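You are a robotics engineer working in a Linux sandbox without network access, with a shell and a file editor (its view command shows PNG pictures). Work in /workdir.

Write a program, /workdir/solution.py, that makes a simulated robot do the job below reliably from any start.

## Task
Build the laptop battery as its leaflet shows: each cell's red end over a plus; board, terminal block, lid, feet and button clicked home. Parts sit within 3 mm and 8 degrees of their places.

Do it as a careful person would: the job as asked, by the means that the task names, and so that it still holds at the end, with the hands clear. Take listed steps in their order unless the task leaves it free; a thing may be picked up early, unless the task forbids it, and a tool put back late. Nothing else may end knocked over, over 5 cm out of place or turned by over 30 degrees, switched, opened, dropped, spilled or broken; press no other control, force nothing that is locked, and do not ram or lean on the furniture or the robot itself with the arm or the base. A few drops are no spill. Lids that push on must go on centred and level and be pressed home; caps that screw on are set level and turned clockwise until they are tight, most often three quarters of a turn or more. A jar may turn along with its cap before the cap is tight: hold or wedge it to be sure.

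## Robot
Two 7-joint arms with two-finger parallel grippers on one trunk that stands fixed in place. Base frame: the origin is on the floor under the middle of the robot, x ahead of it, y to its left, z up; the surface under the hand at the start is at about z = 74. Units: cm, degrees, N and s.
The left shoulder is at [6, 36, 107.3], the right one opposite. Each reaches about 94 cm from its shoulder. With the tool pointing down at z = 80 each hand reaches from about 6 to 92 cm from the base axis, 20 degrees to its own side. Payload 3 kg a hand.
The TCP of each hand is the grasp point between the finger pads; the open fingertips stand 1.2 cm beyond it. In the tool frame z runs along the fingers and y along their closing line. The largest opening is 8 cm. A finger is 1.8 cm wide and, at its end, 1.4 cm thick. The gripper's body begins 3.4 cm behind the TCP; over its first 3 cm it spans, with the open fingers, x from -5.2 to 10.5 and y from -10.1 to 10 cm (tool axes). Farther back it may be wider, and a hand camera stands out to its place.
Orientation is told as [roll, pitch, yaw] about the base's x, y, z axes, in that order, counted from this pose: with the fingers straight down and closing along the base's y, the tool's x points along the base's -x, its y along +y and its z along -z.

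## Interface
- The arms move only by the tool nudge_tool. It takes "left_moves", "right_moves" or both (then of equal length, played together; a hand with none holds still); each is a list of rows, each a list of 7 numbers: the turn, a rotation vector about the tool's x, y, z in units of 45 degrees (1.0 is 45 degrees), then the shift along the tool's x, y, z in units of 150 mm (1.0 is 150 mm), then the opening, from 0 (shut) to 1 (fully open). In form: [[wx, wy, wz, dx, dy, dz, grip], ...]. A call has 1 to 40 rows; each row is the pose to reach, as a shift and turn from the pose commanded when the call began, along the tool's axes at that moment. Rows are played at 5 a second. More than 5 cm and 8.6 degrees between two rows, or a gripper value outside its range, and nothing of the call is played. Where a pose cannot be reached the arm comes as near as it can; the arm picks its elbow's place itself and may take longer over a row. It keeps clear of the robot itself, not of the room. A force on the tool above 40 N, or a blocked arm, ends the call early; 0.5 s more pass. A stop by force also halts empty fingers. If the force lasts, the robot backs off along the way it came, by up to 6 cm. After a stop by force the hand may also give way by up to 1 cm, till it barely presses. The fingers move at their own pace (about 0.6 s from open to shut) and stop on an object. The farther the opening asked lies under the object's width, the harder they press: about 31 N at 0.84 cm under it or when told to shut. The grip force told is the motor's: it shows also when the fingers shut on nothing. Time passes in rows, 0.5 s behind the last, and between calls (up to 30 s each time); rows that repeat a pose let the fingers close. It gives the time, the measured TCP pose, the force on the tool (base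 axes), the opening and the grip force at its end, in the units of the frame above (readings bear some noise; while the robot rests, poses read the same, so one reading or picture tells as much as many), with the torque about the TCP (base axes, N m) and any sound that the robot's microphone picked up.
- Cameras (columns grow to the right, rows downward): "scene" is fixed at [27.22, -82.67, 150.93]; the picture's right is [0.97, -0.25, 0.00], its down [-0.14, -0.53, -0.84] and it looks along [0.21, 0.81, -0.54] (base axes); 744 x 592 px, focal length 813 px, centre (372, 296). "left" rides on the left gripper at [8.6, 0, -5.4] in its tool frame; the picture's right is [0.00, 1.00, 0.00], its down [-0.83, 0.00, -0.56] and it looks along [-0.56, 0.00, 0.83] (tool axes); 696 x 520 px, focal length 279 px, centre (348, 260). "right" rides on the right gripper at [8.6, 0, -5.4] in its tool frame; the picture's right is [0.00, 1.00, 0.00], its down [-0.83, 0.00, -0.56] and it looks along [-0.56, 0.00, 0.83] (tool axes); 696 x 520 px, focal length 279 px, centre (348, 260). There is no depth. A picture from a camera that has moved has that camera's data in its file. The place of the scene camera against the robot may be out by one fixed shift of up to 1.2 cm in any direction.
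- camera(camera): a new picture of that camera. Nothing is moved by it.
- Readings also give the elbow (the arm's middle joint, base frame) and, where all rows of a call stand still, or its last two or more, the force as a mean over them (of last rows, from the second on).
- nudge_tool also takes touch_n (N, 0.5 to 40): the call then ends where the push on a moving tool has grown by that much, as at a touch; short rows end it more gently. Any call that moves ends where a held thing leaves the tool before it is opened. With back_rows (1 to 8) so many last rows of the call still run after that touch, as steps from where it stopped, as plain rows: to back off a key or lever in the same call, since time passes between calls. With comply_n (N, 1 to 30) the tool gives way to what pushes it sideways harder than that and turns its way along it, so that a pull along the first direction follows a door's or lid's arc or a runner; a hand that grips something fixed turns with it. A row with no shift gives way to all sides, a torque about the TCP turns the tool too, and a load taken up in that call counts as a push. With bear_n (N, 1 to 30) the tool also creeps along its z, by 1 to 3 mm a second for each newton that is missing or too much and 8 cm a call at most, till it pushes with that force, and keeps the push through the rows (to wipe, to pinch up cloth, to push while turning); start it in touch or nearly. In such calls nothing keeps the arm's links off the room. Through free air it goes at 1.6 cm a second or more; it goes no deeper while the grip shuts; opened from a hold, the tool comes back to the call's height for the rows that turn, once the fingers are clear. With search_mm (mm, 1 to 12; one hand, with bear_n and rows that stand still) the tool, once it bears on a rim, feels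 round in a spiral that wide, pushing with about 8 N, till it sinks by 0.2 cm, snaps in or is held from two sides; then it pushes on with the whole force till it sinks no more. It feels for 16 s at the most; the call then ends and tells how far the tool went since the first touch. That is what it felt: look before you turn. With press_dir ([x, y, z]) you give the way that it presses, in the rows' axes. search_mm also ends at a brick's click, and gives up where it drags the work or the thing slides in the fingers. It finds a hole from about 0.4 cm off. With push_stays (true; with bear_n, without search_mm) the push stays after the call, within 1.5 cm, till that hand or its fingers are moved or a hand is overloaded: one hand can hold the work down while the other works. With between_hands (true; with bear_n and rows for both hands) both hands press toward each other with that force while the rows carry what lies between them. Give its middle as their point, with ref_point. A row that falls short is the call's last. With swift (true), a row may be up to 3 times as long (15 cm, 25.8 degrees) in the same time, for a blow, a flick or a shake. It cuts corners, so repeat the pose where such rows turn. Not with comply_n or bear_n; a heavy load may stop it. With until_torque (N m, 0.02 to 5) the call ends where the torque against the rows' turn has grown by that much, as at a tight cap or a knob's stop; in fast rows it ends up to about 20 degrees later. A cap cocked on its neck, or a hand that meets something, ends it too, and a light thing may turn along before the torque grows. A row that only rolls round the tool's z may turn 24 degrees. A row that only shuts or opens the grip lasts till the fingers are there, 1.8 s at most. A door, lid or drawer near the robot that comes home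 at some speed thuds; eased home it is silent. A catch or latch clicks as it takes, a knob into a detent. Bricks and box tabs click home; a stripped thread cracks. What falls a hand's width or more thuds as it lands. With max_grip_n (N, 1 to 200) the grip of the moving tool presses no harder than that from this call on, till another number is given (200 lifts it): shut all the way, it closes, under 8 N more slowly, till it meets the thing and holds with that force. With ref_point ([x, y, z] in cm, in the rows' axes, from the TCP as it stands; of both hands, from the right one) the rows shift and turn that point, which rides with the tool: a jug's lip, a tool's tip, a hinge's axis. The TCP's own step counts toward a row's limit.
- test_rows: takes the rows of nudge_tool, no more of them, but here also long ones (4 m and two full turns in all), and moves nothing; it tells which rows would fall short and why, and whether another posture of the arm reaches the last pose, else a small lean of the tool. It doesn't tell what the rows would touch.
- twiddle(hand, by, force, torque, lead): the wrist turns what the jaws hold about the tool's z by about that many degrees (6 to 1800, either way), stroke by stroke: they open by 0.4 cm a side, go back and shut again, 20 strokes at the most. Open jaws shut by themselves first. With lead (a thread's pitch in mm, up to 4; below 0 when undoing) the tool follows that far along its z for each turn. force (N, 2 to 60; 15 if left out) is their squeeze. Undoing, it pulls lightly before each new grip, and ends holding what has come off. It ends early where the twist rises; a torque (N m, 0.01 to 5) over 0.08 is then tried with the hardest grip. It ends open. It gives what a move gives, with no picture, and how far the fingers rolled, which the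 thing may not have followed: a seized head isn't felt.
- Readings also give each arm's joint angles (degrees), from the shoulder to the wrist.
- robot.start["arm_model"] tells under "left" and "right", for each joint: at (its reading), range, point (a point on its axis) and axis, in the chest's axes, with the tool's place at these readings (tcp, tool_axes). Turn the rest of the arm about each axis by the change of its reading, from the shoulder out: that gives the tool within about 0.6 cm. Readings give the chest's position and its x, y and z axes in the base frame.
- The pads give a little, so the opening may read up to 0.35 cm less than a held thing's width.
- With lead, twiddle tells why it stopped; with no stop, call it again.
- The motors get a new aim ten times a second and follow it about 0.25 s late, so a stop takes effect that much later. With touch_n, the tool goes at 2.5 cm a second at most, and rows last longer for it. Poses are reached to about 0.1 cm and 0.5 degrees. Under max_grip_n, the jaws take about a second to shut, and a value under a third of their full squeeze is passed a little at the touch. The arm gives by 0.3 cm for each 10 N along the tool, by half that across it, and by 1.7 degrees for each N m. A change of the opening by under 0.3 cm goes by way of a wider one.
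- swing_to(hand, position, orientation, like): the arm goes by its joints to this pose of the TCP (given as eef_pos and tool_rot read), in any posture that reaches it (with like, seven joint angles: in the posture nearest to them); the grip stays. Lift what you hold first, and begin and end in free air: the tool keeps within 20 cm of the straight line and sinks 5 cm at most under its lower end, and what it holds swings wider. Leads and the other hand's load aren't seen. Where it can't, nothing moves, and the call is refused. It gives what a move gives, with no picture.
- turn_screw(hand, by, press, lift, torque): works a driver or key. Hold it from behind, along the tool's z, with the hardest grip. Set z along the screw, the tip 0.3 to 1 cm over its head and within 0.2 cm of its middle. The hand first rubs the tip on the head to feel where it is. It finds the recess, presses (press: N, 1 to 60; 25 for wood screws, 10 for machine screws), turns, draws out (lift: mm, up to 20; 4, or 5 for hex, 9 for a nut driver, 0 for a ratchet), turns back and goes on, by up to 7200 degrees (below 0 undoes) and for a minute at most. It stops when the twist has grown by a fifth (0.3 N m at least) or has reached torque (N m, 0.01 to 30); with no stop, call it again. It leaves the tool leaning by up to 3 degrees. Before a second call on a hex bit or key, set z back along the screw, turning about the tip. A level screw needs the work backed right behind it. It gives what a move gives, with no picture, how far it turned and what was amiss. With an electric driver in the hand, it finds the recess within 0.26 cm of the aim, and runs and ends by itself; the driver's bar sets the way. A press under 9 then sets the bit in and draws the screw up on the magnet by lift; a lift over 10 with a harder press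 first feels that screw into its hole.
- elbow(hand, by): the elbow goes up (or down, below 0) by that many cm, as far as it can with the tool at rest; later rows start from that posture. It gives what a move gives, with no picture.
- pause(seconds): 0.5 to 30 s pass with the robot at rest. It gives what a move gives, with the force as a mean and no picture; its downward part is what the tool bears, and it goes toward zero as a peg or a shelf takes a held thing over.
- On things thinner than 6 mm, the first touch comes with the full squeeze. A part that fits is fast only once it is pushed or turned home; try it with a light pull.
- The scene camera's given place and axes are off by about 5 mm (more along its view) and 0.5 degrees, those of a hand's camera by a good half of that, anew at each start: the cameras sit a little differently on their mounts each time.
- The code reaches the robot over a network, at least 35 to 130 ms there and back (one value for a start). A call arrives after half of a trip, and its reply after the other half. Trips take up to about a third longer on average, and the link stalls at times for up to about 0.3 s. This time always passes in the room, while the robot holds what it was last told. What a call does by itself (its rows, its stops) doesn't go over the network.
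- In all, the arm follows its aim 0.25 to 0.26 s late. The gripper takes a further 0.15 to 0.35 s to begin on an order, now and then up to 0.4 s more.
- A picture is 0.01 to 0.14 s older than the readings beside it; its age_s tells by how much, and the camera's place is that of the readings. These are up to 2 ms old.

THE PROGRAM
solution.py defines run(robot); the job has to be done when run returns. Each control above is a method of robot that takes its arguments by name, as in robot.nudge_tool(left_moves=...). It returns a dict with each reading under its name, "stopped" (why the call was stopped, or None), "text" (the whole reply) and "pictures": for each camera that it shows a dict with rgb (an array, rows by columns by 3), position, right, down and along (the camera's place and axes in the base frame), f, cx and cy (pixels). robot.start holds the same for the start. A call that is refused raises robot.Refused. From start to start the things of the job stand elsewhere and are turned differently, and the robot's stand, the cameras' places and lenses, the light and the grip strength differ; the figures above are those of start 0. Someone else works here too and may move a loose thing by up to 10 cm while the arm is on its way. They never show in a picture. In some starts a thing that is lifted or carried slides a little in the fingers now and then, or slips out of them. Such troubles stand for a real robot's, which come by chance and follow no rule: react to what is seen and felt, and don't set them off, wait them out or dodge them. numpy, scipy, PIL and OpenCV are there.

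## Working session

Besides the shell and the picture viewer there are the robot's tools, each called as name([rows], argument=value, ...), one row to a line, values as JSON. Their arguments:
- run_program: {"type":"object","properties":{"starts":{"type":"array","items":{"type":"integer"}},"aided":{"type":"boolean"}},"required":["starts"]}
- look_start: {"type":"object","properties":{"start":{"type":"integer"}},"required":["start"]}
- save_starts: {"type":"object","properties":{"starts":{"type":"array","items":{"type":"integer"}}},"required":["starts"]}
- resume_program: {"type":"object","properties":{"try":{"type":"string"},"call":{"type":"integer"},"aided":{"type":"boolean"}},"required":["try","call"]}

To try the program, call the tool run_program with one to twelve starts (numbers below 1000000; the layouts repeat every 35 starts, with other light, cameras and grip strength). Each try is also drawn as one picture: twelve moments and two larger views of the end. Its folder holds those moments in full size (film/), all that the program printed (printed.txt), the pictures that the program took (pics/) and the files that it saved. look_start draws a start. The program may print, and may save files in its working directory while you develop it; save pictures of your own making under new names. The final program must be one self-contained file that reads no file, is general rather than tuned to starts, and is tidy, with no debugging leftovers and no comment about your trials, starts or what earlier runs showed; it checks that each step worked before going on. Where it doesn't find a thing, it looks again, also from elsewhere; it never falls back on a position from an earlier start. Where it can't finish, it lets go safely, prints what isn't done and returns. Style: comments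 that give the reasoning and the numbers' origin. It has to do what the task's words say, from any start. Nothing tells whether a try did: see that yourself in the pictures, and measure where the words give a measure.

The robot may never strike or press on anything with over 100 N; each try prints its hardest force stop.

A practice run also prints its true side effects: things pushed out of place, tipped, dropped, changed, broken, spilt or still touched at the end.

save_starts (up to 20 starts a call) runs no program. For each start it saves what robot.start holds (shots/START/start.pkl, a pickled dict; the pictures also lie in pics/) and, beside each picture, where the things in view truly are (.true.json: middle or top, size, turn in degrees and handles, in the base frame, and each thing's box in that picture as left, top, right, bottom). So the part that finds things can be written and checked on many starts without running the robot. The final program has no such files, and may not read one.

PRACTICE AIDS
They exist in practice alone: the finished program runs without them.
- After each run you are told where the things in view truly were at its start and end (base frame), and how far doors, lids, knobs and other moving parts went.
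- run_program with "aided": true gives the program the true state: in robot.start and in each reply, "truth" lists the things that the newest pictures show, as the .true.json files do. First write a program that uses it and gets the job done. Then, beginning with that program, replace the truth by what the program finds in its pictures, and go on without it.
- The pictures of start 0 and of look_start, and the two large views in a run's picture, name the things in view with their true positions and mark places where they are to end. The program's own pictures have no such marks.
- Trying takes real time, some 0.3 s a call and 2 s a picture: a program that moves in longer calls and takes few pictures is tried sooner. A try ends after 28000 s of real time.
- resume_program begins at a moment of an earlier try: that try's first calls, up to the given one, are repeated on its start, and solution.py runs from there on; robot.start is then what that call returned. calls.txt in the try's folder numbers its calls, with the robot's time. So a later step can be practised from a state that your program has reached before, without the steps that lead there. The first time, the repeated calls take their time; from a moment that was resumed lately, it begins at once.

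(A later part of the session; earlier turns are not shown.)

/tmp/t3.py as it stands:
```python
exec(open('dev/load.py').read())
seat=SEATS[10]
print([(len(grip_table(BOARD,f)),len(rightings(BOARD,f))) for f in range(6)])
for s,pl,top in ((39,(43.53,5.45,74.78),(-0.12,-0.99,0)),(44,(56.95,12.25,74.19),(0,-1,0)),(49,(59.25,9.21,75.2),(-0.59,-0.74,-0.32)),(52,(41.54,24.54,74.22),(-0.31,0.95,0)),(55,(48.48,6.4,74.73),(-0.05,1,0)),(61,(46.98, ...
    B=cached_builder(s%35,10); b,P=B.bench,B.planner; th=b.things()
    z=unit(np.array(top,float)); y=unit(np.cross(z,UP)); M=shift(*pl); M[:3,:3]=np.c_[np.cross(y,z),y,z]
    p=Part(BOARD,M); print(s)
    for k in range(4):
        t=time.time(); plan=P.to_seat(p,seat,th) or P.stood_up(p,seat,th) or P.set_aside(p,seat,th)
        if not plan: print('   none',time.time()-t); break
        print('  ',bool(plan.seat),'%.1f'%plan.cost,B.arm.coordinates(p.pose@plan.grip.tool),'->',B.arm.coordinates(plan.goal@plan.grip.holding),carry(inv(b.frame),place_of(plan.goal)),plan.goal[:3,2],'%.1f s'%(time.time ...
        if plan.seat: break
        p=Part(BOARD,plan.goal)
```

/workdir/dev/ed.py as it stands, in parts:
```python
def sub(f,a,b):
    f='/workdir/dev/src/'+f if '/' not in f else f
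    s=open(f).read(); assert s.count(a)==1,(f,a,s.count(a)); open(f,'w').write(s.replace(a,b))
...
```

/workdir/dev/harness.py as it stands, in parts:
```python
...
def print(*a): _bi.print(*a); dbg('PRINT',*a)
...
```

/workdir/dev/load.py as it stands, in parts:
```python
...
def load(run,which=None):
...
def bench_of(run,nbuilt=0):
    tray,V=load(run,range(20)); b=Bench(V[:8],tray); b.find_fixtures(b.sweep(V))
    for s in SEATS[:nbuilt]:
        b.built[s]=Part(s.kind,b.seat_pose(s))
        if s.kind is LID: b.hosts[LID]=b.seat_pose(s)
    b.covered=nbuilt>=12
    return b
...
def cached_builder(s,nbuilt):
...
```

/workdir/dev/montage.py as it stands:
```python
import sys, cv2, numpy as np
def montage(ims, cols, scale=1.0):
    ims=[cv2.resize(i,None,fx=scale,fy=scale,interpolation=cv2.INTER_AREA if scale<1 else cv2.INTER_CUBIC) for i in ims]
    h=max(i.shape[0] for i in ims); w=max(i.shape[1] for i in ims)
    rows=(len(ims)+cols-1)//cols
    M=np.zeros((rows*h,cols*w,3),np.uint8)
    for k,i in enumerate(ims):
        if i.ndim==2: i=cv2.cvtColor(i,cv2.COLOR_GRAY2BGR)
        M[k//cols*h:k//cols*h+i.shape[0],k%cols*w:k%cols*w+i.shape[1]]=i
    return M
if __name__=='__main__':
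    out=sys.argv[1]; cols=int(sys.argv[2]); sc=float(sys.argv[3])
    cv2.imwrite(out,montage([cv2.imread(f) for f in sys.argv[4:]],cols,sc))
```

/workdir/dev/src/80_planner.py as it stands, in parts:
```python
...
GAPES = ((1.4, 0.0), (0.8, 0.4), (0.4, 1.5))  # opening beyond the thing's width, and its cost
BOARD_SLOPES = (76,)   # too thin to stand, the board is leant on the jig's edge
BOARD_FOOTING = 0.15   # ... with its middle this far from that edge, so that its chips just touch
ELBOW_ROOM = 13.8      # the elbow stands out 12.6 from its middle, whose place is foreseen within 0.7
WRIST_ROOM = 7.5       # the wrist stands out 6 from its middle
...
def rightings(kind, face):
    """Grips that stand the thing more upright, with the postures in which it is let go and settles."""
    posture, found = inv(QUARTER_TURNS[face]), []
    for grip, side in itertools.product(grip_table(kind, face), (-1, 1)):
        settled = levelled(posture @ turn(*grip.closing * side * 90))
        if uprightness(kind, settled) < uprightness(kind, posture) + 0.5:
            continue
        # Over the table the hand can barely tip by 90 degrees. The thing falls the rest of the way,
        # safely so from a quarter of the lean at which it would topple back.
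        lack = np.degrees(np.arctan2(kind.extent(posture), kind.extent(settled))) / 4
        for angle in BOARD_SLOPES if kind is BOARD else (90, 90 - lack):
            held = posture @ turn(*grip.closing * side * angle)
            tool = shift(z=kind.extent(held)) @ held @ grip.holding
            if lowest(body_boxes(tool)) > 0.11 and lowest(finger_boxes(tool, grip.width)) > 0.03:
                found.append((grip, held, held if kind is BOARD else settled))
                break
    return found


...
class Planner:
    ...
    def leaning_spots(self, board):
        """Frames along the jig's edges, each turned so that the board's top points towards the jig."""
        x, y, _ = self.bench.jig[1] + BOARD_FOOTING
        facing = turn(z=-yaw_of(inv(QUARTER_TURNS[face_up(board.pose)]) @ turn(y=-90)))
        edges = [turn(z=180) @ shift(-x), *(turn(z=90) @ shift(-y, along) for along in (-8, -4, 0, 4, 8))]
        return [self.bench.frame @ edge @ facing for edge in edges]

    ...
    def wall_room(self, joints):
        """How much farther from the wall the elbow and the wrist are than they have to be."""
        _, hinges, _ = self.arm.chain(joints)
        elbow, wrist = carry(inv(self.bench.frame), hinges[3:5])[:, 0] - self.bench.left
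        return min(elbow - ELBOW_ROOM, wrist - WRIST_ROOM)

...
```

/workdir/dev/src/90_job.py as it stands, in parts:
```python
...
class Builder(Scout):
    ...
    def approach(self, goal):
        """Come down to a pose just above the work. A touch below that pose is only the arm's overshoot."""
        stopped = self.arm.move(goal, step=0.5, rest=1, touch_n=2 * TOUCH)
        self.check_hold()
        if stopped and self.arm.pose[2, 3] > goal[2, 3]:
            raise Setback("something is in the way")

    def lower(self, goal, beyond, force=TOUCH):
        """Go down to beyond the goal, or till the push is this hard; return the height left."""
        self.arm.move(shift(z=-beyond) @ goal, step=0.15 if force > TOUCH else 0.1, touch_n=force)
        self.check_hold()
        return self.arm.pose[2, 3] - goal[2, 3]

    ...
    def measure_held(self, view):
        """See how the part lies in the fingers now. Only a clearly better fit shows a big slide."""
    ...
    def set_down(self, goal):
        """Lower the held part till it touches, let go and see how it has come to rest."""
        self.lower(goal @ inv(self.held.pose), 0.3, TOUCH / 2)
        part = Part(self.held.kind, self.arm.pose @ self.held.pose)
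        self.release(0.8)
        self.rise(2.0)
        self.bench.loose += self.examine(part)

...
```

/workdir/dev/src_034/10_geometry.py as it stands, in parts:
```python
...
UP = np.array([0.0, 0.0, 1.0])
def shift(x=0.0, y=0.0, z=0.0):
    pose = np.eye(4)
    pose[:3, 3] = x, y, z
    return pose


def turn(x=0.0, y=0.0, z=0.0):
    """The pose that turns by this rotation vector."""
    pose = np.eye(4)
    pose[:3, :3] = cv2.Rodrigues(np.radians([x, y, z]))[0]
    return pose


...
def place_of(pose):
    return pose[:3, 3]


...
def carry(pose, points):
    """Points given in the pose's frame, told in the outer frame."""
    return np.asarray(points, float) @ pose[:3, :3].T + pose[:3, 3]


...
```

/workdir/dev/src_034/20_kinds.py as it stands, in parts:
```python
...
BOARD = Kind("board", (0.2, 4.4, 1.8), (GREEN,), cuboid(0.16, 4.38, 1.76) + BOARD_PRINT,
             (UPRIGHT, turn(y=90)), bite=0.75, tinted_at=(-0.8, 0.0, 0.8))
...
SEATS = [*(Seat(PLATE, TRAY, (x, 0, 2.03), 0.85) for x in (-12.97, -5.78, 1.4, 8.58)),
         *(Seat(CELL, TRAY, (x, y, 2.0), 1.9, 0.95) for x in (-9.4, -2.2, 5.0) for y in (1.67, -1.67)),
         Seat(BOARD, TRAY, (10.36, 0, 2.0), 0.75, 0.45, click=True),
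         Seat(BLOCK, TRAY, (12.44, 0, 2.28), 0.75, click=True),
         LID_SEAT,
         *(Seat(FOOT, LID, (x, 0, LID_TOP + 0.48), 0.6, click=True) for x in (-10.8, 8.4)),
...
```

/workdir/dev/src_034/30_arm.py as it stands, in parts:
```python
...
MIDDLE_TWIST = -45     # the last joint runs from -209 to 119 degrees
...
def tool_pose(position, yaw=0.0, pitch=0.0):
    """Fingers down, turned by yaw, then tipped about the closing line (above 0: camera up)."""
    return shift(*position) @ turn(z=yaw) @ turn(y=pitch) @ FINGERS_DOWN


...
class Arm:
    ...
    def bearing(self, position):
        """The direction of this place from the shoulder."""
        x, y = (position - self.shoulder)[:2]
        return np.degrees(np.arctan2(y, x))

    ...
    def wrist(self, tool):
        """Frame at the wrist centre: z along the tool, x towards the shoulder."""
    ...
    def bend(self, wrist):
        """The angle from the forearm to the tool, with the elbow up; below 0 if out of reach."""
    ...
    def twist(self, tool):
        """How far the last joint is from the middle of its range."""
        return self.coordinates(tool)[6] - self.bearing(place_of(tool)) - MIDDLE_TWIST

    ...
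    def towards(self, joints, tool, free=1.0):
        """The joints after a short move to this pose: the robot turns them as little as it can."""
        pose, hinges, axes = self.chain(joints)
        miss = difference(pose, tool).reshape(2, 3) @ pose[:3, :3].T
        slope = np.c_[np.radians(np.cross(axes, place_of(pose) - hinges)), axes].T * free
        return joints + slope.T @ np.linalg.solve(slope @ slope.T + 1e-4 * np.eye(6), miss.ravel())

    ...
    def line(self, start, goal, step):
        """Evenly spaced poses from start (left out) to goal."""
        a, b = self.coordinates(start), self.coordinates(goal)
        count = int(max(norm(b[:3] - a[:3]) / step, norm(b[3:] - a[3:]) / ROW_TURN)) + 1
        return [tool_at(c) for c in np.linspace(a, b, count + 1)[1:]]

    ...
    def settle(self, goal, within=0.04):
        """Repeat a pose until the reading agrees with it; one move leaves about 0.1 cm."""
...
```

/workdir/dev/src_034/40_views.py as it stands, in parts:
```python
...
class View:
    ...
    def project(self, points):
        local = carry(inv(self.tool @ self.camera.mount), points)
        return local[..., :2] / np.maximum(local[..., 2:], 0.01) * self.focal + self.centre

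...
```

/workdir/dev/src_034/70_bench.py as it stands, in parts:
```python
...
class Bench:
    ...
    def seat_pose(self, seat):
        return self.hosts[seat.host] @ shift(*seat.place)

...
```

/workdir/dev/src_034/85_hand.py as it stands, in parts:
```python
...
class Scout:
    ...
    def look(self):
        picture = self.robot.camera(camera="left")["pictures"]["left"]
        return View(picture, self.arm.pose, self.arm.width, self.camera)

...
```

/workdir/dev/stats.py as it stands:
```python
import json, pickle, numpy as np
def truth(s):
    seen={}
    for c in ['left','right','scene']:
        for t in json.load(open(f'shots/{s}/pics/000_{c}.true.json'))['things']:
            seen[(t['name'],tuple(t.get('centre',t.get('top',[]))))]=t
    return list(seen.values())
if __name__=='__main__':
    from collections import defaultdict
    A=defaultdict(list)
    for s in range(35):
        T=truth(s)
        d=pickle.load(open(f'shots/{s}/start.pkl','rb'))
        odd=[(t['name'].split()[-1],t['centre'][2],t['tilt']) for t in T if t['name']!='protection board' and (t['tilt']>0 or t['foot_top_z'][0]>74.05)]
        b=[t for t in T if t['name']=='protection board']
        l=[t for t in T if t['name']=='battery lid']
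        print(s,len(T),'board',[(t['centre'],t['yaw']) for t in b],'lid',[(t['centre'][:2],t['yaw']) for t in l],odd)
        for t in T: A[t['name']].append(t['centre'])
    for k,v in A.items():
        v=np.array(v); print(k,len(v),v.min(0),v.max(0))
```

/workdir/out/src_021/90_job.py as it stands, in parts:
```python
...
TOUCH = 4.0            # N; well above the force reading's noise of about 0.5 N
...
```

```bash
cd /workdir && cat dev/src/60_fitting.py && cat dev/harness.py
```

```text
# ---------------------------------------------------------------------------
# Fitting a thing's edges to one or more views
# ---------------------------------------------------------------------------

FAINT = 0.02           # change per pixel that half counts as an edge: five times the grain
TAP = 0.5              # pixels between the samples across an edge
DOTS_PER_CLUE = 5.0    # neighbouring dots err alike, so this many count as one measurement


@dataclass(eq=False)
class Part:
    """One thing at one pose, and how well the views bear that out."""
    kind: Kind
    pose: np.ndarray
    support: float = 0.0   # share of its edges that the views show
    tint: float = 0.0      # how well its colour agrees

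    @property
    def place(self):
        return place_of(self.pose)

    @property
    def solid(self):
        return self.pose, self.kind.half

    @property
    def kernel(self):
        """A box that no other thing can share; the lid is hollow, so there it lies at the top."""
        return self.pose @ shift(z=LID_TOP * (self.kind is LID)), np.maximum(0.5 * self.kind.half - 0.1, 0)

    @property
    def score(self):
        return self.support * ramp(self.tint, 0.05, 0.45)


def outline_in(view, kind, pose, screens):
    """The dots that this view sees: place, direction along and across the edge, weight, whether
    on the silhouette (there `across` points outward). All in the thing's own frame."""
    points, along, faces, line = kind.dots
    rays = unit(carry(inv(pose), view.eye) - points)
    facing = np.einsum("nfi,ni->nf", faces, rays) > 0
    rim = facing[:, 0] != facing[:, 1]
    shown = rim | (line & facing.all(1))
    shown[shown] = view.sees(carry(pose, points[shown]), screens)
    across = np.cross(along, rays)
    across *= np.where((across * faces.sum(1)).sum(1) < 0, -1, 1)[:, None]
    return points[shown], along[shown], unit(across[shown]), norm(across[shown], axis=1), rim[shown]


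def edge_evidence(view, kind, pose, screens, taps):
    """For each dot: how edge-like the picture is at these pixel offsets across it, how those
    offsets change with the pose, its middle tap's offset, its weight, and if it runs lengthwise."""
    points, along, across, weight, rim = outline_in(view, kind, pose, screens)
    moved = view.project(carry(pose, points + 0.01 * across)) - view.project(carry(pose, points))
    pixel = 0.01 / norm(moved, axis=1, keepdims=True)
    # Staggering the taps lets their rounding average out over the dots.
    stagger = (np.arange(len(points)) * 0.618 % 1 - 0.5) * TAP
    line = points[:, None] + (stagger[:, None] + taps)[..., None] * (across * pixel)[:, None]
    one, other = (view.rgb_at(carry(pose, line + side * (along * pixel)[:, None])) for side in (-1, 1))
    rgb = (one + other) / 2
    level = rgb.mean(-1) + 8
    step = norm(np.gradient(rgb, TAP, axis=1) @ OPPONENT, axis=-1)
    askew = norm((one - other) / 2 @ OPPONENT, axis=-1)
    evidence = np.maximum(step ** 2 - 3 * askew ** 2, 0) / (step ** 2 + (FAINT * level) ** 2)
    evidence *= (step > np.roll(step, 1, 1)) & (step >= np.roll(step, -1, 1))
    # On the silhouette, the thing's tint has to lie on the inner side.
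    like = kind.likeness(tones_of(rgb) - view.camera.table_tone)
    inner, outer = np.roll(like, 3, 1), np.roll(like, -4, 1)
    evidence[rim] *= (0.3 + 0.7 * ramp(inner - 0.5 * outer, 0.0, 0.4))[rim]
    evidence[:, :4] = evidence[:, -4:] = 0
    slope = np.c_[across, np.radians(np.cross(points, across))] / pixel
    return evidence, slope, stagger, weight, abs(along[:, np.argmax(kind.size)]) > 0.7


def balanced(shown, weight, lengthwise):
    """The share of the edges shown; a thing slid along itself must not score by its long ones."""
    overall = shown @ weight / weight.sum()
    return np.sqrt(np.prod([(shown[group] @ weight[group] + 2 * overall) / (weight[group].sum() + 2)
                            for group in (lengthwise, ~lengthwise)]))


def fit(kind, guess, views, slack, screens=(), reaches=(12, 8, 5)):
    """The part near this pose whose edges agree best with the views.

    `slack` is how far off the guess may be: a matrix that turns six standard normal numbers into
    a change of pose. Many such changes slide towards the nearest edges, and the best one wins;
    each round looks for edges within its reach, in pixels.
    """
    if not views:
        return Part(kind, guess)
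    random = np.random.default_rng(0)
    best, support = np.zeros(6), 0.0
    for reach in reaches:
        pose = nudged(guess, slack @ best)
        taps = np.arange(-reach, reach + TAP / 2, TAP)
        found = [edge_evidence(view, kind, pose, screens, taps) for view in views]
        evidence, slope, stagger, weight, lengthwise = (np.concatenate(column) for column in zip(*found))
        if weight.sum() < 12:
            return Part(kind, pose)
        slope = slope @ slack
        tries = best + random.normal(size=(2 + (reach - 5) * 12, 6)) * (reach - 5) / (reaches[0] - 4)
        tries[0] = best

        def at(table):
            index = np.rint(((tries - best) @ slope.T - stagger + reach) / TAP).astype(int)
            return table[np.arange(len(table)), np.clip(index, 0, len(taps) - 1)]

        for width in (reach / 6, 0.8):
            near = np.exp(-0.5 * ((taps[:, None] - taps) / width) ** 2)
            mass = evidence @ near + 1e-6
            pull = (evidence * taps) @ near / mass + (stagger + slope @ best)[:, None]
            for _ in range(5):
                trust = at(mass / (mass + 0.2)) * weight / (DOTS_PER_CLUE * (width / 2) ** 2)
                normal = (trust[:, None] * slope.T) @ slope + np.eye(6)
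                tries = np.linalg.solve(normal, ((trust * at(pull)) @ slope)[..., None])[..., 0]
        shown = np.minimum(at(mass), 1)
        winner = np.argmax(shown @ weight / DOTS_PER_CLUE - (tries ** 2).sum(1) / 2)
        best, support = tries[winner], balanced(shown[winner], weight, lengthwise)
    pose = nudged(guess, slack @ best)
    return Part(kind, pose, support, np.mean(kind.likeness(tones_on(views, pose, kind.core, screens))))


def tones_on(views, pose, points, screens=()):
    """The tones in which the views see these points of a thing (the table's, if none does)."""
    points = carry(pose, points)
    tones = np.concatenate([view.tones_at(points)[view.sees(points, screens)] for view in views])
    return tones if len(tones) else np.zeros((1, 3))


def lying_slack(kind, pose, aside, up, lean, yaw):
    """Slack for a thing at rest, given along and about the level and upright axes."""
    slack = np.kron(np.eye(2), pose[:3, :3].T) * [aside, aside, up, lean, lean, yaw]
    if kind.axis is not None:
        slack[3 + kind.axis] = 0
    return slack


def held_slack(part, slide, pivot):
    """Slack for a part, posed in the tool's frame, that slides along the pads and pivots between them."""
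    nearest = carry(part.pose, np.clip(carry(inv(part.pose), PAD), -part.kind.half, part.kind.half))
    apart = norm((nearest - PAD)[:, ::2], axis=1)
    touch = shift(*PAD[apart < apart.min() + 0.08].mean(0))
    changes = np.diag([slide, 0.02, slide, 0.3, pivot, 0.3])
    return np.column_stack([difference(part.pose, nudged(touch, change) @ inv(touch) @ part.pose)
                            for change in changes])




# ======================= practice harness (not part of the final program) =======================
import json as _json, time as _time, traceback as _tb, builtins as _bi
np.set_printoptions(suppress=True, linewidth=200)
_LOG = open('log.txt', 'w'); _META = open('views.jsonl', 'w'); _T0=_time.time()
def dbg(*a): _bi.print(*[np.round(x,2) if isinstance(x,(np.ndarray,float)) else x for x in a], file=_LOG, flush=True)
def print(*a): _bi.print(*a); dbg('PRINT',*a)
def _near(r):
    ro, pi, ya = r['left_tool_rot']; T = shift(*r['left_eef_pos']) @ turn(z=ya) @ turn(y=pi) @ turn(x=ro) @ FINGERS_DOWN
    ts = [(norm(np.array(t['centre']) - place_of(T)), i, t) for i, t in enumerate(r.get('truth') or [])]
    if not ts or min(ts)[0] > 2.5: return ''
    t = min(ts)[2]
    return '| %s %s tilt %s' % (t['name'][-5:], np.round(carry(inv(T), t['centre']), 1), t['tilt'])
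class _Spy:
    def __init__(s, robot):
        s._r = robot; s.start = robot.start; s.Refused = robot.Refused; s.last = robot.start; s.n = 0; s.pics = 0; s.truth = robot.start.get('truth')
    def __getattr__(s, name):
        f = getattr(s._r, name)
        def call(**kw):
            r = f(**kw); s.n += 1
            if name == 'camera':
                s.truth = r.get('truth'); p = r['pictures'][kw['camera']]
                _META.write(_json.dumps(dict(n=s.n, cam=kw['camera'], pos=s.last['left_eef_pos'], rot=s.last['left_tool_rot'], w=s.last['left_width'], truth=s.truth)) + '\n'); _META.flush()
                dbg('  . %d pic %d' % (s.n, s.pics)); s.pics += 1
            elif name == 'test_rows': dbg('  . %d test' % s.n, r['text'][:150])
            else:
                s.last = r
                extra = {k: v for k, v in r.items() if not k.startswith(('left_', 'right_', 'chest', 'stop', 'left joints', 'right joints')) and k not in ('text', 'truth', 'pictures', 'time_s')}
                dbg('  . %d t%.0f' % (s.n, r['time_s']), {k: np.round(v).tolist() if k == 'like' else v for k, v in kw.items() if not k.endswith(('moves','_dir','tion'))} or '', r['left_eef_pos'], r['left_tool_rot'], 'F', r['left_contact_force'], 'w', r['left_width'], 'q', [round(q) for q in r['left_joint angles']], 'e', round(r['left_elbow'][1]), (r['stopped'] or '')[8:100], extra or '', _near(r))
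            return r
        return call
_explore = Scout.explore
def _ex(self):
    try: _explore(self)
    finally:
        if self.bench: np.savez('cal.npz', tray=self.bench.frame, mount=self.camera.mount, tone=self.camera.table_tone)
Scout.explore = _ex
_look = Scout.look
def _lk(self):
    v = _look(self)
    if SPY.truth and self.bench:
        for t in SPY.truth:
            c = np.array(t['centre'])
            if norm((c - place_of(v.tool))[:2]) < 2.6: dbg('     truth', t['name'], c, 'uvz', carry(inv(self.bench.frame), c), 'yaw', t['yaw'], 'tilt', t['tilt'], 'tool', carry(inv(v.tool), c), 'held', place_of(self.held.pose) if self.held else '')
    return v
Scout.look = _lk
_run = run
def run(robot):
    global SPY
    SPY = _Spy(robot)
    try: _run(SPY)
    except BaseException:
        dbg(_tb.format_exc()); raise
    finally: dbg('REAL', round(_time.time()-_T0), 'cpu', round(_time.process_time()))
```

```bash
cd /workdir && cat > /tmp/t4.py <<'E'
exec(open('dev/load.py').read())
seat=SEATS[10]
for s in (4,9,14,17,20,26):
    B=cached_builder(s,10); b,P,A=B.bench,B.planner,B.arm
    pl=place_of(b.seat_pose(seat))+1.5*UP
    print(s,pl,A.bearing(pl))
    for pitch in (-39,):
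        t=tool_pose(pl,90,pitch); print('  twist',A.twist(t),'bend',A.bend(A.wrist(t)))
        for sw in (-80,-45,-20,0,25,50):
            for alt in (0,360):
                j=np.array([-A.bearing(pl),20,0,130,0,30,A.twist(t)+MIDDLE_TWIST-np.sign(A.twist(t))*alt])
                for share in np.clip(np.linspace(-0.5,1.3,19),0,1):
                    j[2]=share*sw; j=A.towards(j,t,free=np.arange(7)!=2)
                lo,hi=A.ranges.T
                if min(*(j-lo),*(hi-j))>-5: print('    ',sw,np.round(j),round(min(*(j-lo),*(hi-j))),round(P.wall_room(j),1))
print(A.ranges.T)
E
OMP_NUM_THREADS=1 python /tmp/t4.py
```

```text
4 [48.71  5.19 77.46] -35.79670538873716
  twist 170.79670538873717 bend 73.76705840492369
     -80 [110.  99. -80. 104.  63.  87.  98.] 0 37.7
     0 [  44.   40.    0.  108.  -30.   65. -205.] 4 24.3
     25 [  21.   43.   25.  106.  -46.   74. -196.] 13 19.0
     50 [   1.   56.   50.  104.  -63.   88. -188.] 21 12.7
9 [63.7  10.2  77.49] -24.098671005382513
  twist 159.09867100538253 bend 78.79621294919222
     -80 [ 84.  97. -80.  83.  56.  81.  96.] 2 41.5
     -45 [ 68.  64. -45.  87.   9.  64. 119.] 0 37.7
     25 [  14.   55.   25.   84.  -53.   80. -210.] -1 21.9
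     50 [  -2.   67.   50.   82.  -74.   93. -204.] 5 16.5
14 [63.72 10.17 77.43] -24.10185537128266
  twist 159.10185537128268 bend 78.7730641930192
     -80 [ 84.  97. -80.  83.  56.  81.  96.] 2 41.3
     -45 [ 67.  64. -45.  87.   9.  64. 119.] 0 37.6
     25 [  14.   55.   25.   84.  -53.   80. -210.] -1 21.8
     50 [  -2.   67.   50.   82.  -74.   93. -204.] 5 16.3
17 [48.69 25.19 77.47] -14.195755042214468
  twist 149.1957550422145 bend 50.066426564075726
     -20 [  45.   28.  -20.  134.  -38.   44. -211.] -2 39.6
     0 [  24.   27.    0.  133.  -48.   50. -204.] 5 35.0
     25 [  -1.   30.   25.  131.  -59.   59. -198.] 11 29.2
     50 [ -25.   42.   50.  130.  -72.   74. -192.] 17 21.2
20 [58.73  5.2  77.46] -30.297672485423625
  twist 165.29767248542362 bend 80.46204807052393
     -80 [ 92.  97. -80.  86.  57.  85. 100.] 2 37.6
     -45 [ 75.  63. -45.  90.  11.  66. 123.] -4 34.2
     0 [  39.   50.    0.   88.  -31.   71. -213.] -4 24.5
     25 [  19.   54.   25.   87.  -50.   80. -205.] 4 19.2
     50 [   3.   65.   50.   85.  -70.   94. -198.] 11 13.9
26 [58.72  5.18 77.5 ] -30.305864817114635
  twist 165.30586481711464 bend 80.52817224398697
     -80 [ 92.  96. -80.  86.  57.  85. 100.] 3 37.5
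     -45 [ 75.  63. -45.  90.  11.  66. 123.] -4 34.1
     0 [  39.   50.    0.   88.  -31.   71. -213.] -4 24.5
     25 [  19.   54.   25.   87.  -50.   80. -205.] 4 19.2
     50 [   3.   65.   50.   85.  -70.   94. -198.] 11 13.8
[[-164.  -99. -164.    6. -164.  -33. -209.]
 [ 164.   99.  164.  174.  164.  179.  119.]]
```

```bash
cd /workdir && sed -n '/INJECT board/,$p' runs/036_start44/log.txt | awk '/PLAN board False 4.74/,/no longer/' | cut -c1-230 | sed -e 's/q \[[^]]*\]//' | head -50
```

```text
PLAN board False 4.74 [ 53.64  -8.31  75.66  -0.03 -31.04   0.     8.76] 4.4
  . 94 t149  [53.55, -8.04, 79.14] [0.1, -31.0, 8.5] F [0.1, 0.5, 0.6] w 5.8  e 9   
  . 95 pic 34
     truth protection board [54.2 -8.2 74.2] uvz [28.77 -9.49  0.21] yaw -155.0 tilt 90 tool [ 2.01 -0.26  4.55] held 
THERE board False 1 0.3 [-0.01 -0.    0.01 -0.08  0.01 -0.01] 0.74 0.5 True
  . 96 t151 {'touch_n': 8.0} [53.6, -8.31, 76.95] [0.2, -31.0, 9.0] F [-0.8, 0.1, 0.2] w 5.8  e 8   
  . 97 t155 {'touch_n': 2.0} [53.7, -8.36, 75.52] [0.1, -31.0, 9.0] F [-0.1, -0.4, 0.3] w 5.8  e 8 in row 16 (left hand): the force on the tool changed by as much as was asked; the commanded   | board
  . 98 t156  [53.7, -8.36, 75.52] [0.1, -31.0, 9.0] F [-0.4, -0.9, -0.1] w 4.27  e 8   | board [ 0.1 -0.   1.2] tilt 90
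  . 99 t158  [53.64, -8.25, 78.89] [0.0, -31.0, 9.0] F [0.5, 0.4, -0.4] w 4.27  e 9   | board [ 0.1 -0.   1.2] tilt 90
  . 100 t162  [63.69, 3.57, 79.1] [0.3, 44.8, -90.0] F [-0.5, 0.3, -0.1] w 4.27  e 16   | board [0.  0.  1.3] tilt 14
  . 101 t166 {'touch_n': 2.0} [63.72, 3.69, 77.39] [0.3, 44.8, -90.0] F [0.0, -0.7, -0.1] w 4.27  e 15   | board [ 0.1 -0.   1.2] tilt 14
  . 102 t170 {'touch_n': 2.0} [63.61, 3.64, 75.78] [0.3, 44.8, -90.0] F [0.1, -0.4, 1.1] w 4.27  e 16 in row 19 (left hand): the force on the tool changed by as much as was asked; the commanded   | 
  . 103 t172  [63.61, 3.63, 75.77] [-0.4, 45.0, -90.4] F [-0.1, 0.1, 0.1] w 5.06  e 15   | board [-0.1 -0.   1.4] tilt 44
  . 104 t173  [63.59, 3.6, 79.06] [-0.4, 44.9, -90.4] F [-1.1, -0.7, -0.3] w 5.06  e 16   
  . 105 t175  [63.7, 3.62, 80.99] [-0.4, 44.9, -90.4] F [0.3, -0.4, -0.3] w 5.06  e 16   
  . 106 t177  [63.6, 5.36, 84.98] [0.1, 12.4, -90.3] F [-0.4, -0.4, -0.5] w 7.98  e 24   
  . 107 pic 35
     truth protection board [63.6  4.6 74.7] uvz [15.96 -0.1   0.71] yaw 90.0 tilt 44 tool [-2.95 -0.01  9.88] held 
  . 108 t178  [55.73, -2.4, 85.09] [0.0, 12.0, -90.1] F [-0.2, 0.1, 0.8] w 7.98  e 22   
  . 109 pic 36
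  . 110 t180  [63.58, -8.8, 83.34] [0.2, 25.1, -90.2] F [0.5, -0.7, -0.2] w 7.98  e 15   
  . 111 pic 37
  . 112 t182  [71.65, -2.64, 84.56] [-0.1, 12.1, -90.1] F [-0.4, -0.3, 0.1] w 7.98  e 20   
  . 113 pic 38
EXAMINED board [63.62  4.79 74.95] 0.0 [63.59  5.19 75.22] [-0.03 -0.04  1.  ] 0.46
PLAN board True 0.0 [ 63.55   5.14  76.61   1.78   2.02   0.   -90.06] 4.4
  . 114 t187  [63.46, 5.44, 79.3] [1.9, 1.8, -90.1] F [-0.1, 1.4, 0.3] w 5.76  e 26   
  . 115 pic 39
     truth protection board [63.6  4.6 74.7] uvz [15.96 -0.1   0.71] yaw 90.0 tilt 44 tool [-0.98 -0.01  4.57] held 
THERE board False 1 0.3 [ 0.01 -0.01 -0.   -0.1   0.08  1.81] 0.19 0.24 True
PRINT Looking again, as the board is no longer where it was.
```

```bash
cd /workdir && grep -E "^PLAN .* 0\.0$" runs/*/log.txt | sed -e 's/  */ /g' | cut -c1-120 | awk -F: '{c[$1]++; if(c[$1]==1) print}' ; cat dev/moved.py | head -50
```

```text
runs/016_start21/log.txt:PLAN lid False 3 [ 87.65 12.92 76.78 0. -25. 0. -180. ] 0.0
runs/016_start8/log.txt:PLAN board False 6 [48.88 4.25 77.41 -0. 0. 0. -0. ] 0.0
runs/017_start31/log.txt:PLAN board False 14 [68.93 14.23 77.16 0. -0. 0. 0. ] 0.0
runs/019_start30/log.txt:PLAN contact plate False 6 [42.6 13.21 77.3 0. 25. -0. -0. ] 0.0
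runs/019_start32/log.txt:PLAN board False 10 [ 67.93 5.12 77.4 0. -0. 0. -60. ] 0.0
runs/019_start4/log.txt:PLAN board False 6 [40.17 4.2 75.51 -0. -0. 0. -0. ] 0.0
runs/023_start91/log.txt:PLAN lid False 6 [ 87.64 12.93 76.79 0. 25. 0. -180. ] 0.0
runs/027_start161/log.txt:PLAN lid False 6 [ 87.65 12.93 76.78 0. 25. 0. -180. ] 0.0
runs/032_start1/log.txt:PLAN lid False 6 [73.19 20.52 76.51 -0. -0. 0. 0. ] 0.0
runs/032_start12/log.txt:PLAN lid False 6 [74.43 8.27 76.52 0. -0. 0. 0. ] 0.0
runs/032_start2/log.txt:PLAN lid False 10 [70.02 14.44 76.52 0. -0. 0. -0. ] 0.0
runs/032_start3/log.txt:PLAN lid False 6 [ 81.72 12.65 76.76 -0. 25. 0. -120. ] 0.0
runs/032_start5/log.txt:PLAN lid False 6 [73.47 16.78 76.52 -0. 0. 0. 0. ] 0.0
runs/032_start8/log.txt:PLAN lid False 6 [61.89 3.53 76.48 0. 0. 0. 0. ] 0.0
runs/033_start161/log.txt:PLAN lid False 6 [ 87.64 12.91 76.79 0. 25. 0. -180. ] 0.0
runs/034_start39/log.txt:PLAN board False 6 [43.53 5.45 76.11 -0. -0. 0. -0. ] 0.0
runs/034_start41/log.txt:PLAN board False 6 [ 62.4 5.44 77.47 -0. 0. 0. -90. ] 0.0
runs/034_start44/log.txt:PLAN board False 6 [ 56.95 12.25 75.52 0. 0. 0. -90. ] 0.0
runs/034_start49/log.txt:PLAN board False 6 [58.96 9.21 76.8 0. 25. 0. -0. ] 0.0
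runs/034_start52/log.txt:PLAN board False 6 [41.54 24.54 75.55 -0. 0. 0. -0. ] 0.0
runs/034_start55/log.txt:PLAN board False 6 [ 48.48 6.4 76.06 -0. 0. 0. -90. ] 0.0
runs/034_start61/log.txt:PLAN board False 6 [ 46.98 8.97 76.05 0. -0. 0. -90. ] 0.0
runs/035_start49/log.txt:PLAN board False 3 [ 63.91 4.6 76.83 0. 0. 0. -90. ] 0.0
runs/035_start52/log.txt:PLAN board False 3 [ 48.73 19.71 76.84 -0. 0. 0. -90. ] 0.0
runs/035_start61/log.txt:PLAN board False 6 [ 58.76 -0.34 76.83 0. 0. 0. -90. ] 0.0
runs/036_start52/log.txt:PLAN board False 10 [ 48.7 19.65 76.86 0. 0. 0. -90. ] 0.0
"""moved.py RUN START: where the cell rest is in each picture"""
exec(open('dev/load.py').read())
for s in sys.argv[2:]:
    run='runs/%s_start%s'%(sys.argv[1],s)
    b=bench_of(run); rest=b.trivets[0][0].copy(); rest[2,3]=b.frame[2,3]+0.2; r0=rest.copy()
    ns=[json.loads(l)['n'] for l in open(run+'/views.jsonl')]; lastn=0
    for k in range(20,min(len(ns),90)):
        v=load(run,[k])[1][0]
        if v.shows(corners((rest,REST.half))).mean()<0.45 or norm(v.eye-place_of(rest))>30: continue
        f=max((fit(REST,rest@shift(dx,dy),[v],lying_slack(REST,rest,0.5,0,0,1.5)) for dx,dy in [(0,0),(0,2),(0,-2),(0,4),(0,-4),(1.2,0),(-1.2,0),(2.4,0),(-2.4,0)]),key=lambda p:p.support-0.03*norm(p.place-place_of(rest)))
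        if f.support>0.4:
            if norm(f.place-place_of(rest))>0.45: print(s,'calls',lastn,ns[k],'pic',k,f.place-place_of(r0),round(f.support,2)); rest=f.pose
            lastn=ns[k]
```

```bash
cd /workdir && cat > /tmp/t5.py <<'E'
exec(open('dev/load.py').read())
run='runs/036_start39'
b=bench_of(run)
tray,V=load(run,range(20,30))
ims=[]
for v in V:
    sl=b.slots[int(np.argmin([norm(place_of(s)[:2]-(38,8.3)) for s in b.slots]))]
    rel=carry(inv(sl),v.eye)
    xs=np.linspace(-2,2,200); ys=np.linspace(-3.6,3.6,360)
    g=np.stack([*np.meshgrid(xs,ys),np.full((360,200),-0.2)],-1)
    q=v.project(carry(sl,g)).astype(np.float32)
    im=cv2.remap(v.raw,q[...,0],q[...,1],cv2.INTER_CUBIC)
    cv2.putText(im,str(np.round(rel).astype(int)),(2,12),0,0.45,(0,0,255),1)
    for x in (-0.5,0,0.5): cv2.line(im,(int(100+50*x),340),(int(100+50*x),359),(0,0,255),1)
    ims.append(im)
cv2.imwrite('out/slot.png',np.vstack([np.hstack(ims[:5]),np.hstack(ims[5:])]))
E
OMP_NUM_THREADS=1 python /tmp/t5.py
```

```text
(no output)
```

View /workdir/out/slot.png

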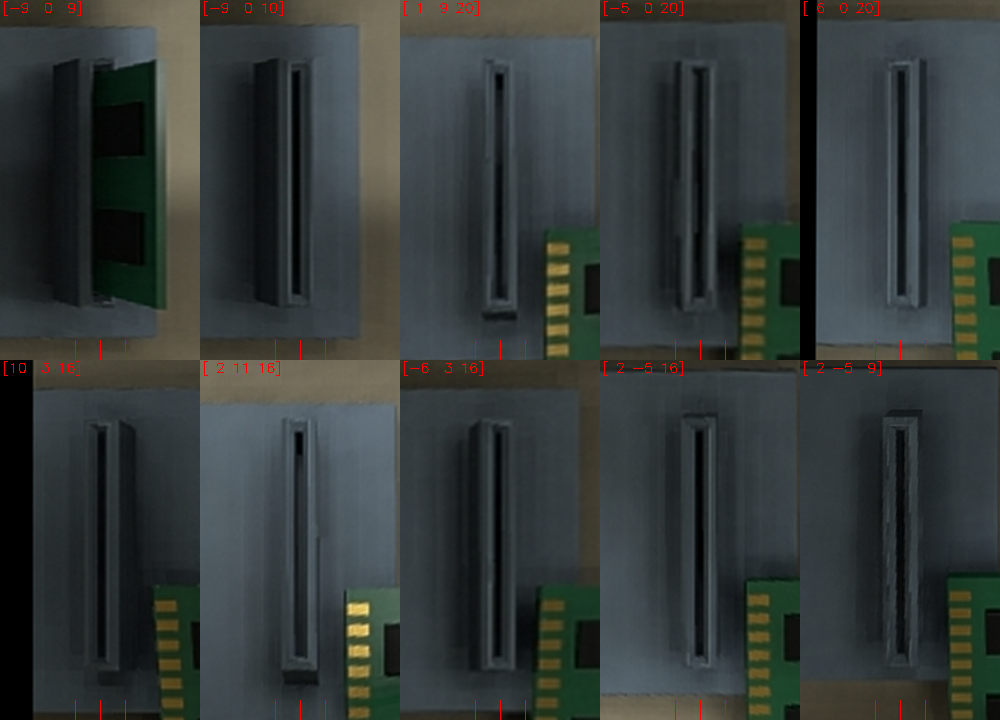

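```bash
cd /workdir && cat dev/ed.py && python - <<'E'
exec(open('dev/ed.py').read())
sub('80_planner.py',"""BOARD_SLOPES = (76,)   # too thin to stand, the board is leant on the jig's edge
BOARD_FOOTING = 0.15   # ... with its middle this far from that edge, so that its chips just touch
""","""BOARD_SLOPE = 79       # too thin to stand, a fallen board is leant on the jig's edge ...
BOARD_FOOTING = 0.33   # ... from this far off, so that its chips, 0.2 from its middle, pass that edge
""")
sub('80_planner.py',"for angle in BOARD_SLOPES if kind is BOARD else (90, 90 - lack):","for angle in [BOARD_SLOPE] if kind is BOARD else [90, 90 - lack]:")
sub('80_planner.py',"edges = [turn(z=180) @ shift(-x), *(turn(z=90) @ shift(-y, along) for along in (-8, -4, 0, 4, 8))]","edges = [*(turn(z=90) @ shift(-y, along) for along in (-7, -3, 0, 3, 7)), turn(z=180) @ shift(-x)]")
sub('90_job.py',"""        self.lower(goal @ inv(self.held.pose), 0.3, TOUCH / 2)
""","""        tool = goal @ inv(self.held.pose)
        if self.held.kind is BOARD:  # it would pivot between the pads before the touch is felt
            self.measure_held(self.look())
            tool = shift(z=0.33) @ goal @ inv(self.held.pose)
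            self.approach(shift(z=0.7) @ tool)
            self.arm.settle(shift(z=0.7) @ tool)
        self.lower(tool, 0.3, TOUCH / 2)
""")
E
OMP_NUM_THREADS=1 python /tmp/t3.py; ./mk /tmp/bt.py
```

```text
def sub(f,a,b):
    f='/workdir/dev/src/'+f if '/' not in f else f
    s=open(f).read(); assert s.count(a)==1,(f,a,s.count(a)); open(f,'w').write(s.replace(a,b))
def between(f,a,z,b):
    f='/workdir/dev/src/'+f if '/' not in f else f
    s=open(f).read(); assert s.count(a)==1,(f,a,s.count(a)); i=s.index(a); j=s.index(z,i) if z else len(s); open(f,'w').write(s[:i]+b+s[j:])
[(1872, 0), (1872, 162), (1872, 162), (1872, 9), (1872, 9), (1872, 538)]
39
   False 0.5 [  43.53    5.45   76.02   -0.      0.      0.   -186.91] -> [  43.57   -6.3    75.3    -0.      0.      0.   -126.91] [21.85 -5.14  0.1 ] [ 0.8 -0.6  0. ] 0.3 s
   False 4.1 [  43.89   -6.54   75.53   -0.    -31.      0.   -216.91] -> [ 48.71  -1.75  75.53  -0.    48.     0.   -89.97] [15.93  0.    0.9 ] [-0.    0.19  0.98] 0.0 s
   True 0.2 [ 48.71  -0.12  76.23  -0.   -11.     0.   -89.97] -> [ 48.71   5.19  77.35   0.     0.     0.   -89.97] [10.36  0.    2.  ] [0. 0. 1.] 0.0 s
44
   False 0.0 [  56.95   12.25   75.37   -0.     -0.      0.   -180.  ] -> [ 57.17  -6.9   75.27  -0.     0.     0.   -90.  ] [27.46 -6.53  0.1 ] [ 1. -0.  0.] 0.1 s
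   False 5.3 [  57.92   -6.9    75.56    0.    -31.      0.   -180.  ] -> [ 63.7    3.33  75.91   0.    48.     0.   -90.  ] [15.93 -0.    0.9 ] [0.   0.19 0.98] 0.0 s
   True 0.3 [ 63.7    4.89  76.26  -0.   -11.     0.   -90.  ] -> [ 63.7   10.2   77.38   0.     0.     0.   -90.  ] [10.36 -0.    2.  ] [0. 0. 1.] 0.0 s
49
   False 1.3 [  58.57    9.27   76.38  -18.68   -0.      0.   -218.57] -> [  58.35   -2.98   75.27   -0.     -0.      0.   -128.57] [23.06 -5.02  0.1 ] [ 0.78 -0.62  0.  ] 0.3 s
   False 4.1 [  59.01   -2.77   75.5     0.    -31.      0.   -218.57] -> [ 63.72   3.24  75.5   -0.    48.     0.   -89.98] [15.93  0.    0.9 ] [-0.    0.19  0.98] 0.0 s
   True 0.2 [ 63.72   4.86  76.2   -0.   -11.     0.   -89.98] -> [ 63.72  10.17  77.32   0.     0.     0.   -89.98] [10.36  0.    2.  ] [0. 0. 1.] 0.0 s
52
   False 4.8 [39.46 23.86 75.5  -0.    7.    0.   18.07] -> [ 44.92  13.84  75.35   0.     7.     0.   -41.93] [23.18 -2.11  0.1 ] [0.67 0.74 0.  ] 0.8 s
   False 4.8 [  46.95   12.82   75.51   -0.    -25.      0.   -131.93] -> [ 48.67  18.32  75.74  -0.    54.     0.   -90.12] [15.93  0.    0.9 ] [0.   0.19 0.98] 0.0 s
   True 0.3 [ 48.67  19.89  76.24   0.   -11.     0.   -90.12] -> [ 48.69  25.19  77.36  -0.     0.     0.   -90.12] [10.36  0.    2.  ] [0. 0. 1.] 0.0 s
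55
   False 4.8 [ 48.45   7.    76.17  -0.   -25.     0.   -87.14] -> [ 58.75  -1.67  75.73   0.    54.     0.   -89.87] [15.93  0.    0.9 ] [-0.    0.19  0.98] 0.0 s
   True 0.2 [ 58.74  -0.1   76.23  -0.   -11.     0.   -89.87] -> [ 58.73   5.2   77.35  -0.     0.     0.   -89.87] [10.36  0.    2.  ] [0. 0. 1.] 0.0 s
61
   False 4.1 [ 46.99   9.36  76.19  -0.   -31.     0.   -91.15] -> [ 58.72  -1.76  75.57   0.    48.     0.   -89.97] [15.93 -0.    0.9 ] [-0.    0.19  0.98] 0.0 s
   True 0.2 [ 58.72  -0.13  76.27  -0.   -11.     0.   -89.97] -> [ 58.72   5.18  77.39   0.    -0.     0.   -89.97] [10.36  0.    2.  ] [0. 0. 1.] 0.0 s
41
   False 4.2 [ 62.39   5.05  77.56  -0.    51.     0.   -91.72] -> [ 57.45   8.54  75.51   0.   -28.     0.    -0.04] [ 7.   -4.93  0.9 ] [ 0.19 -0.    0.98] 0.1 s
   True 0.3 [59.03  8.54 76.22 -0.   11.    0.   -0.04] -> [ 63.7    5.18  77.34  -0.    -0.     0.   -90.04] [10.36  0.    2.  ] [0. 0. 1.] 0.0 s
```

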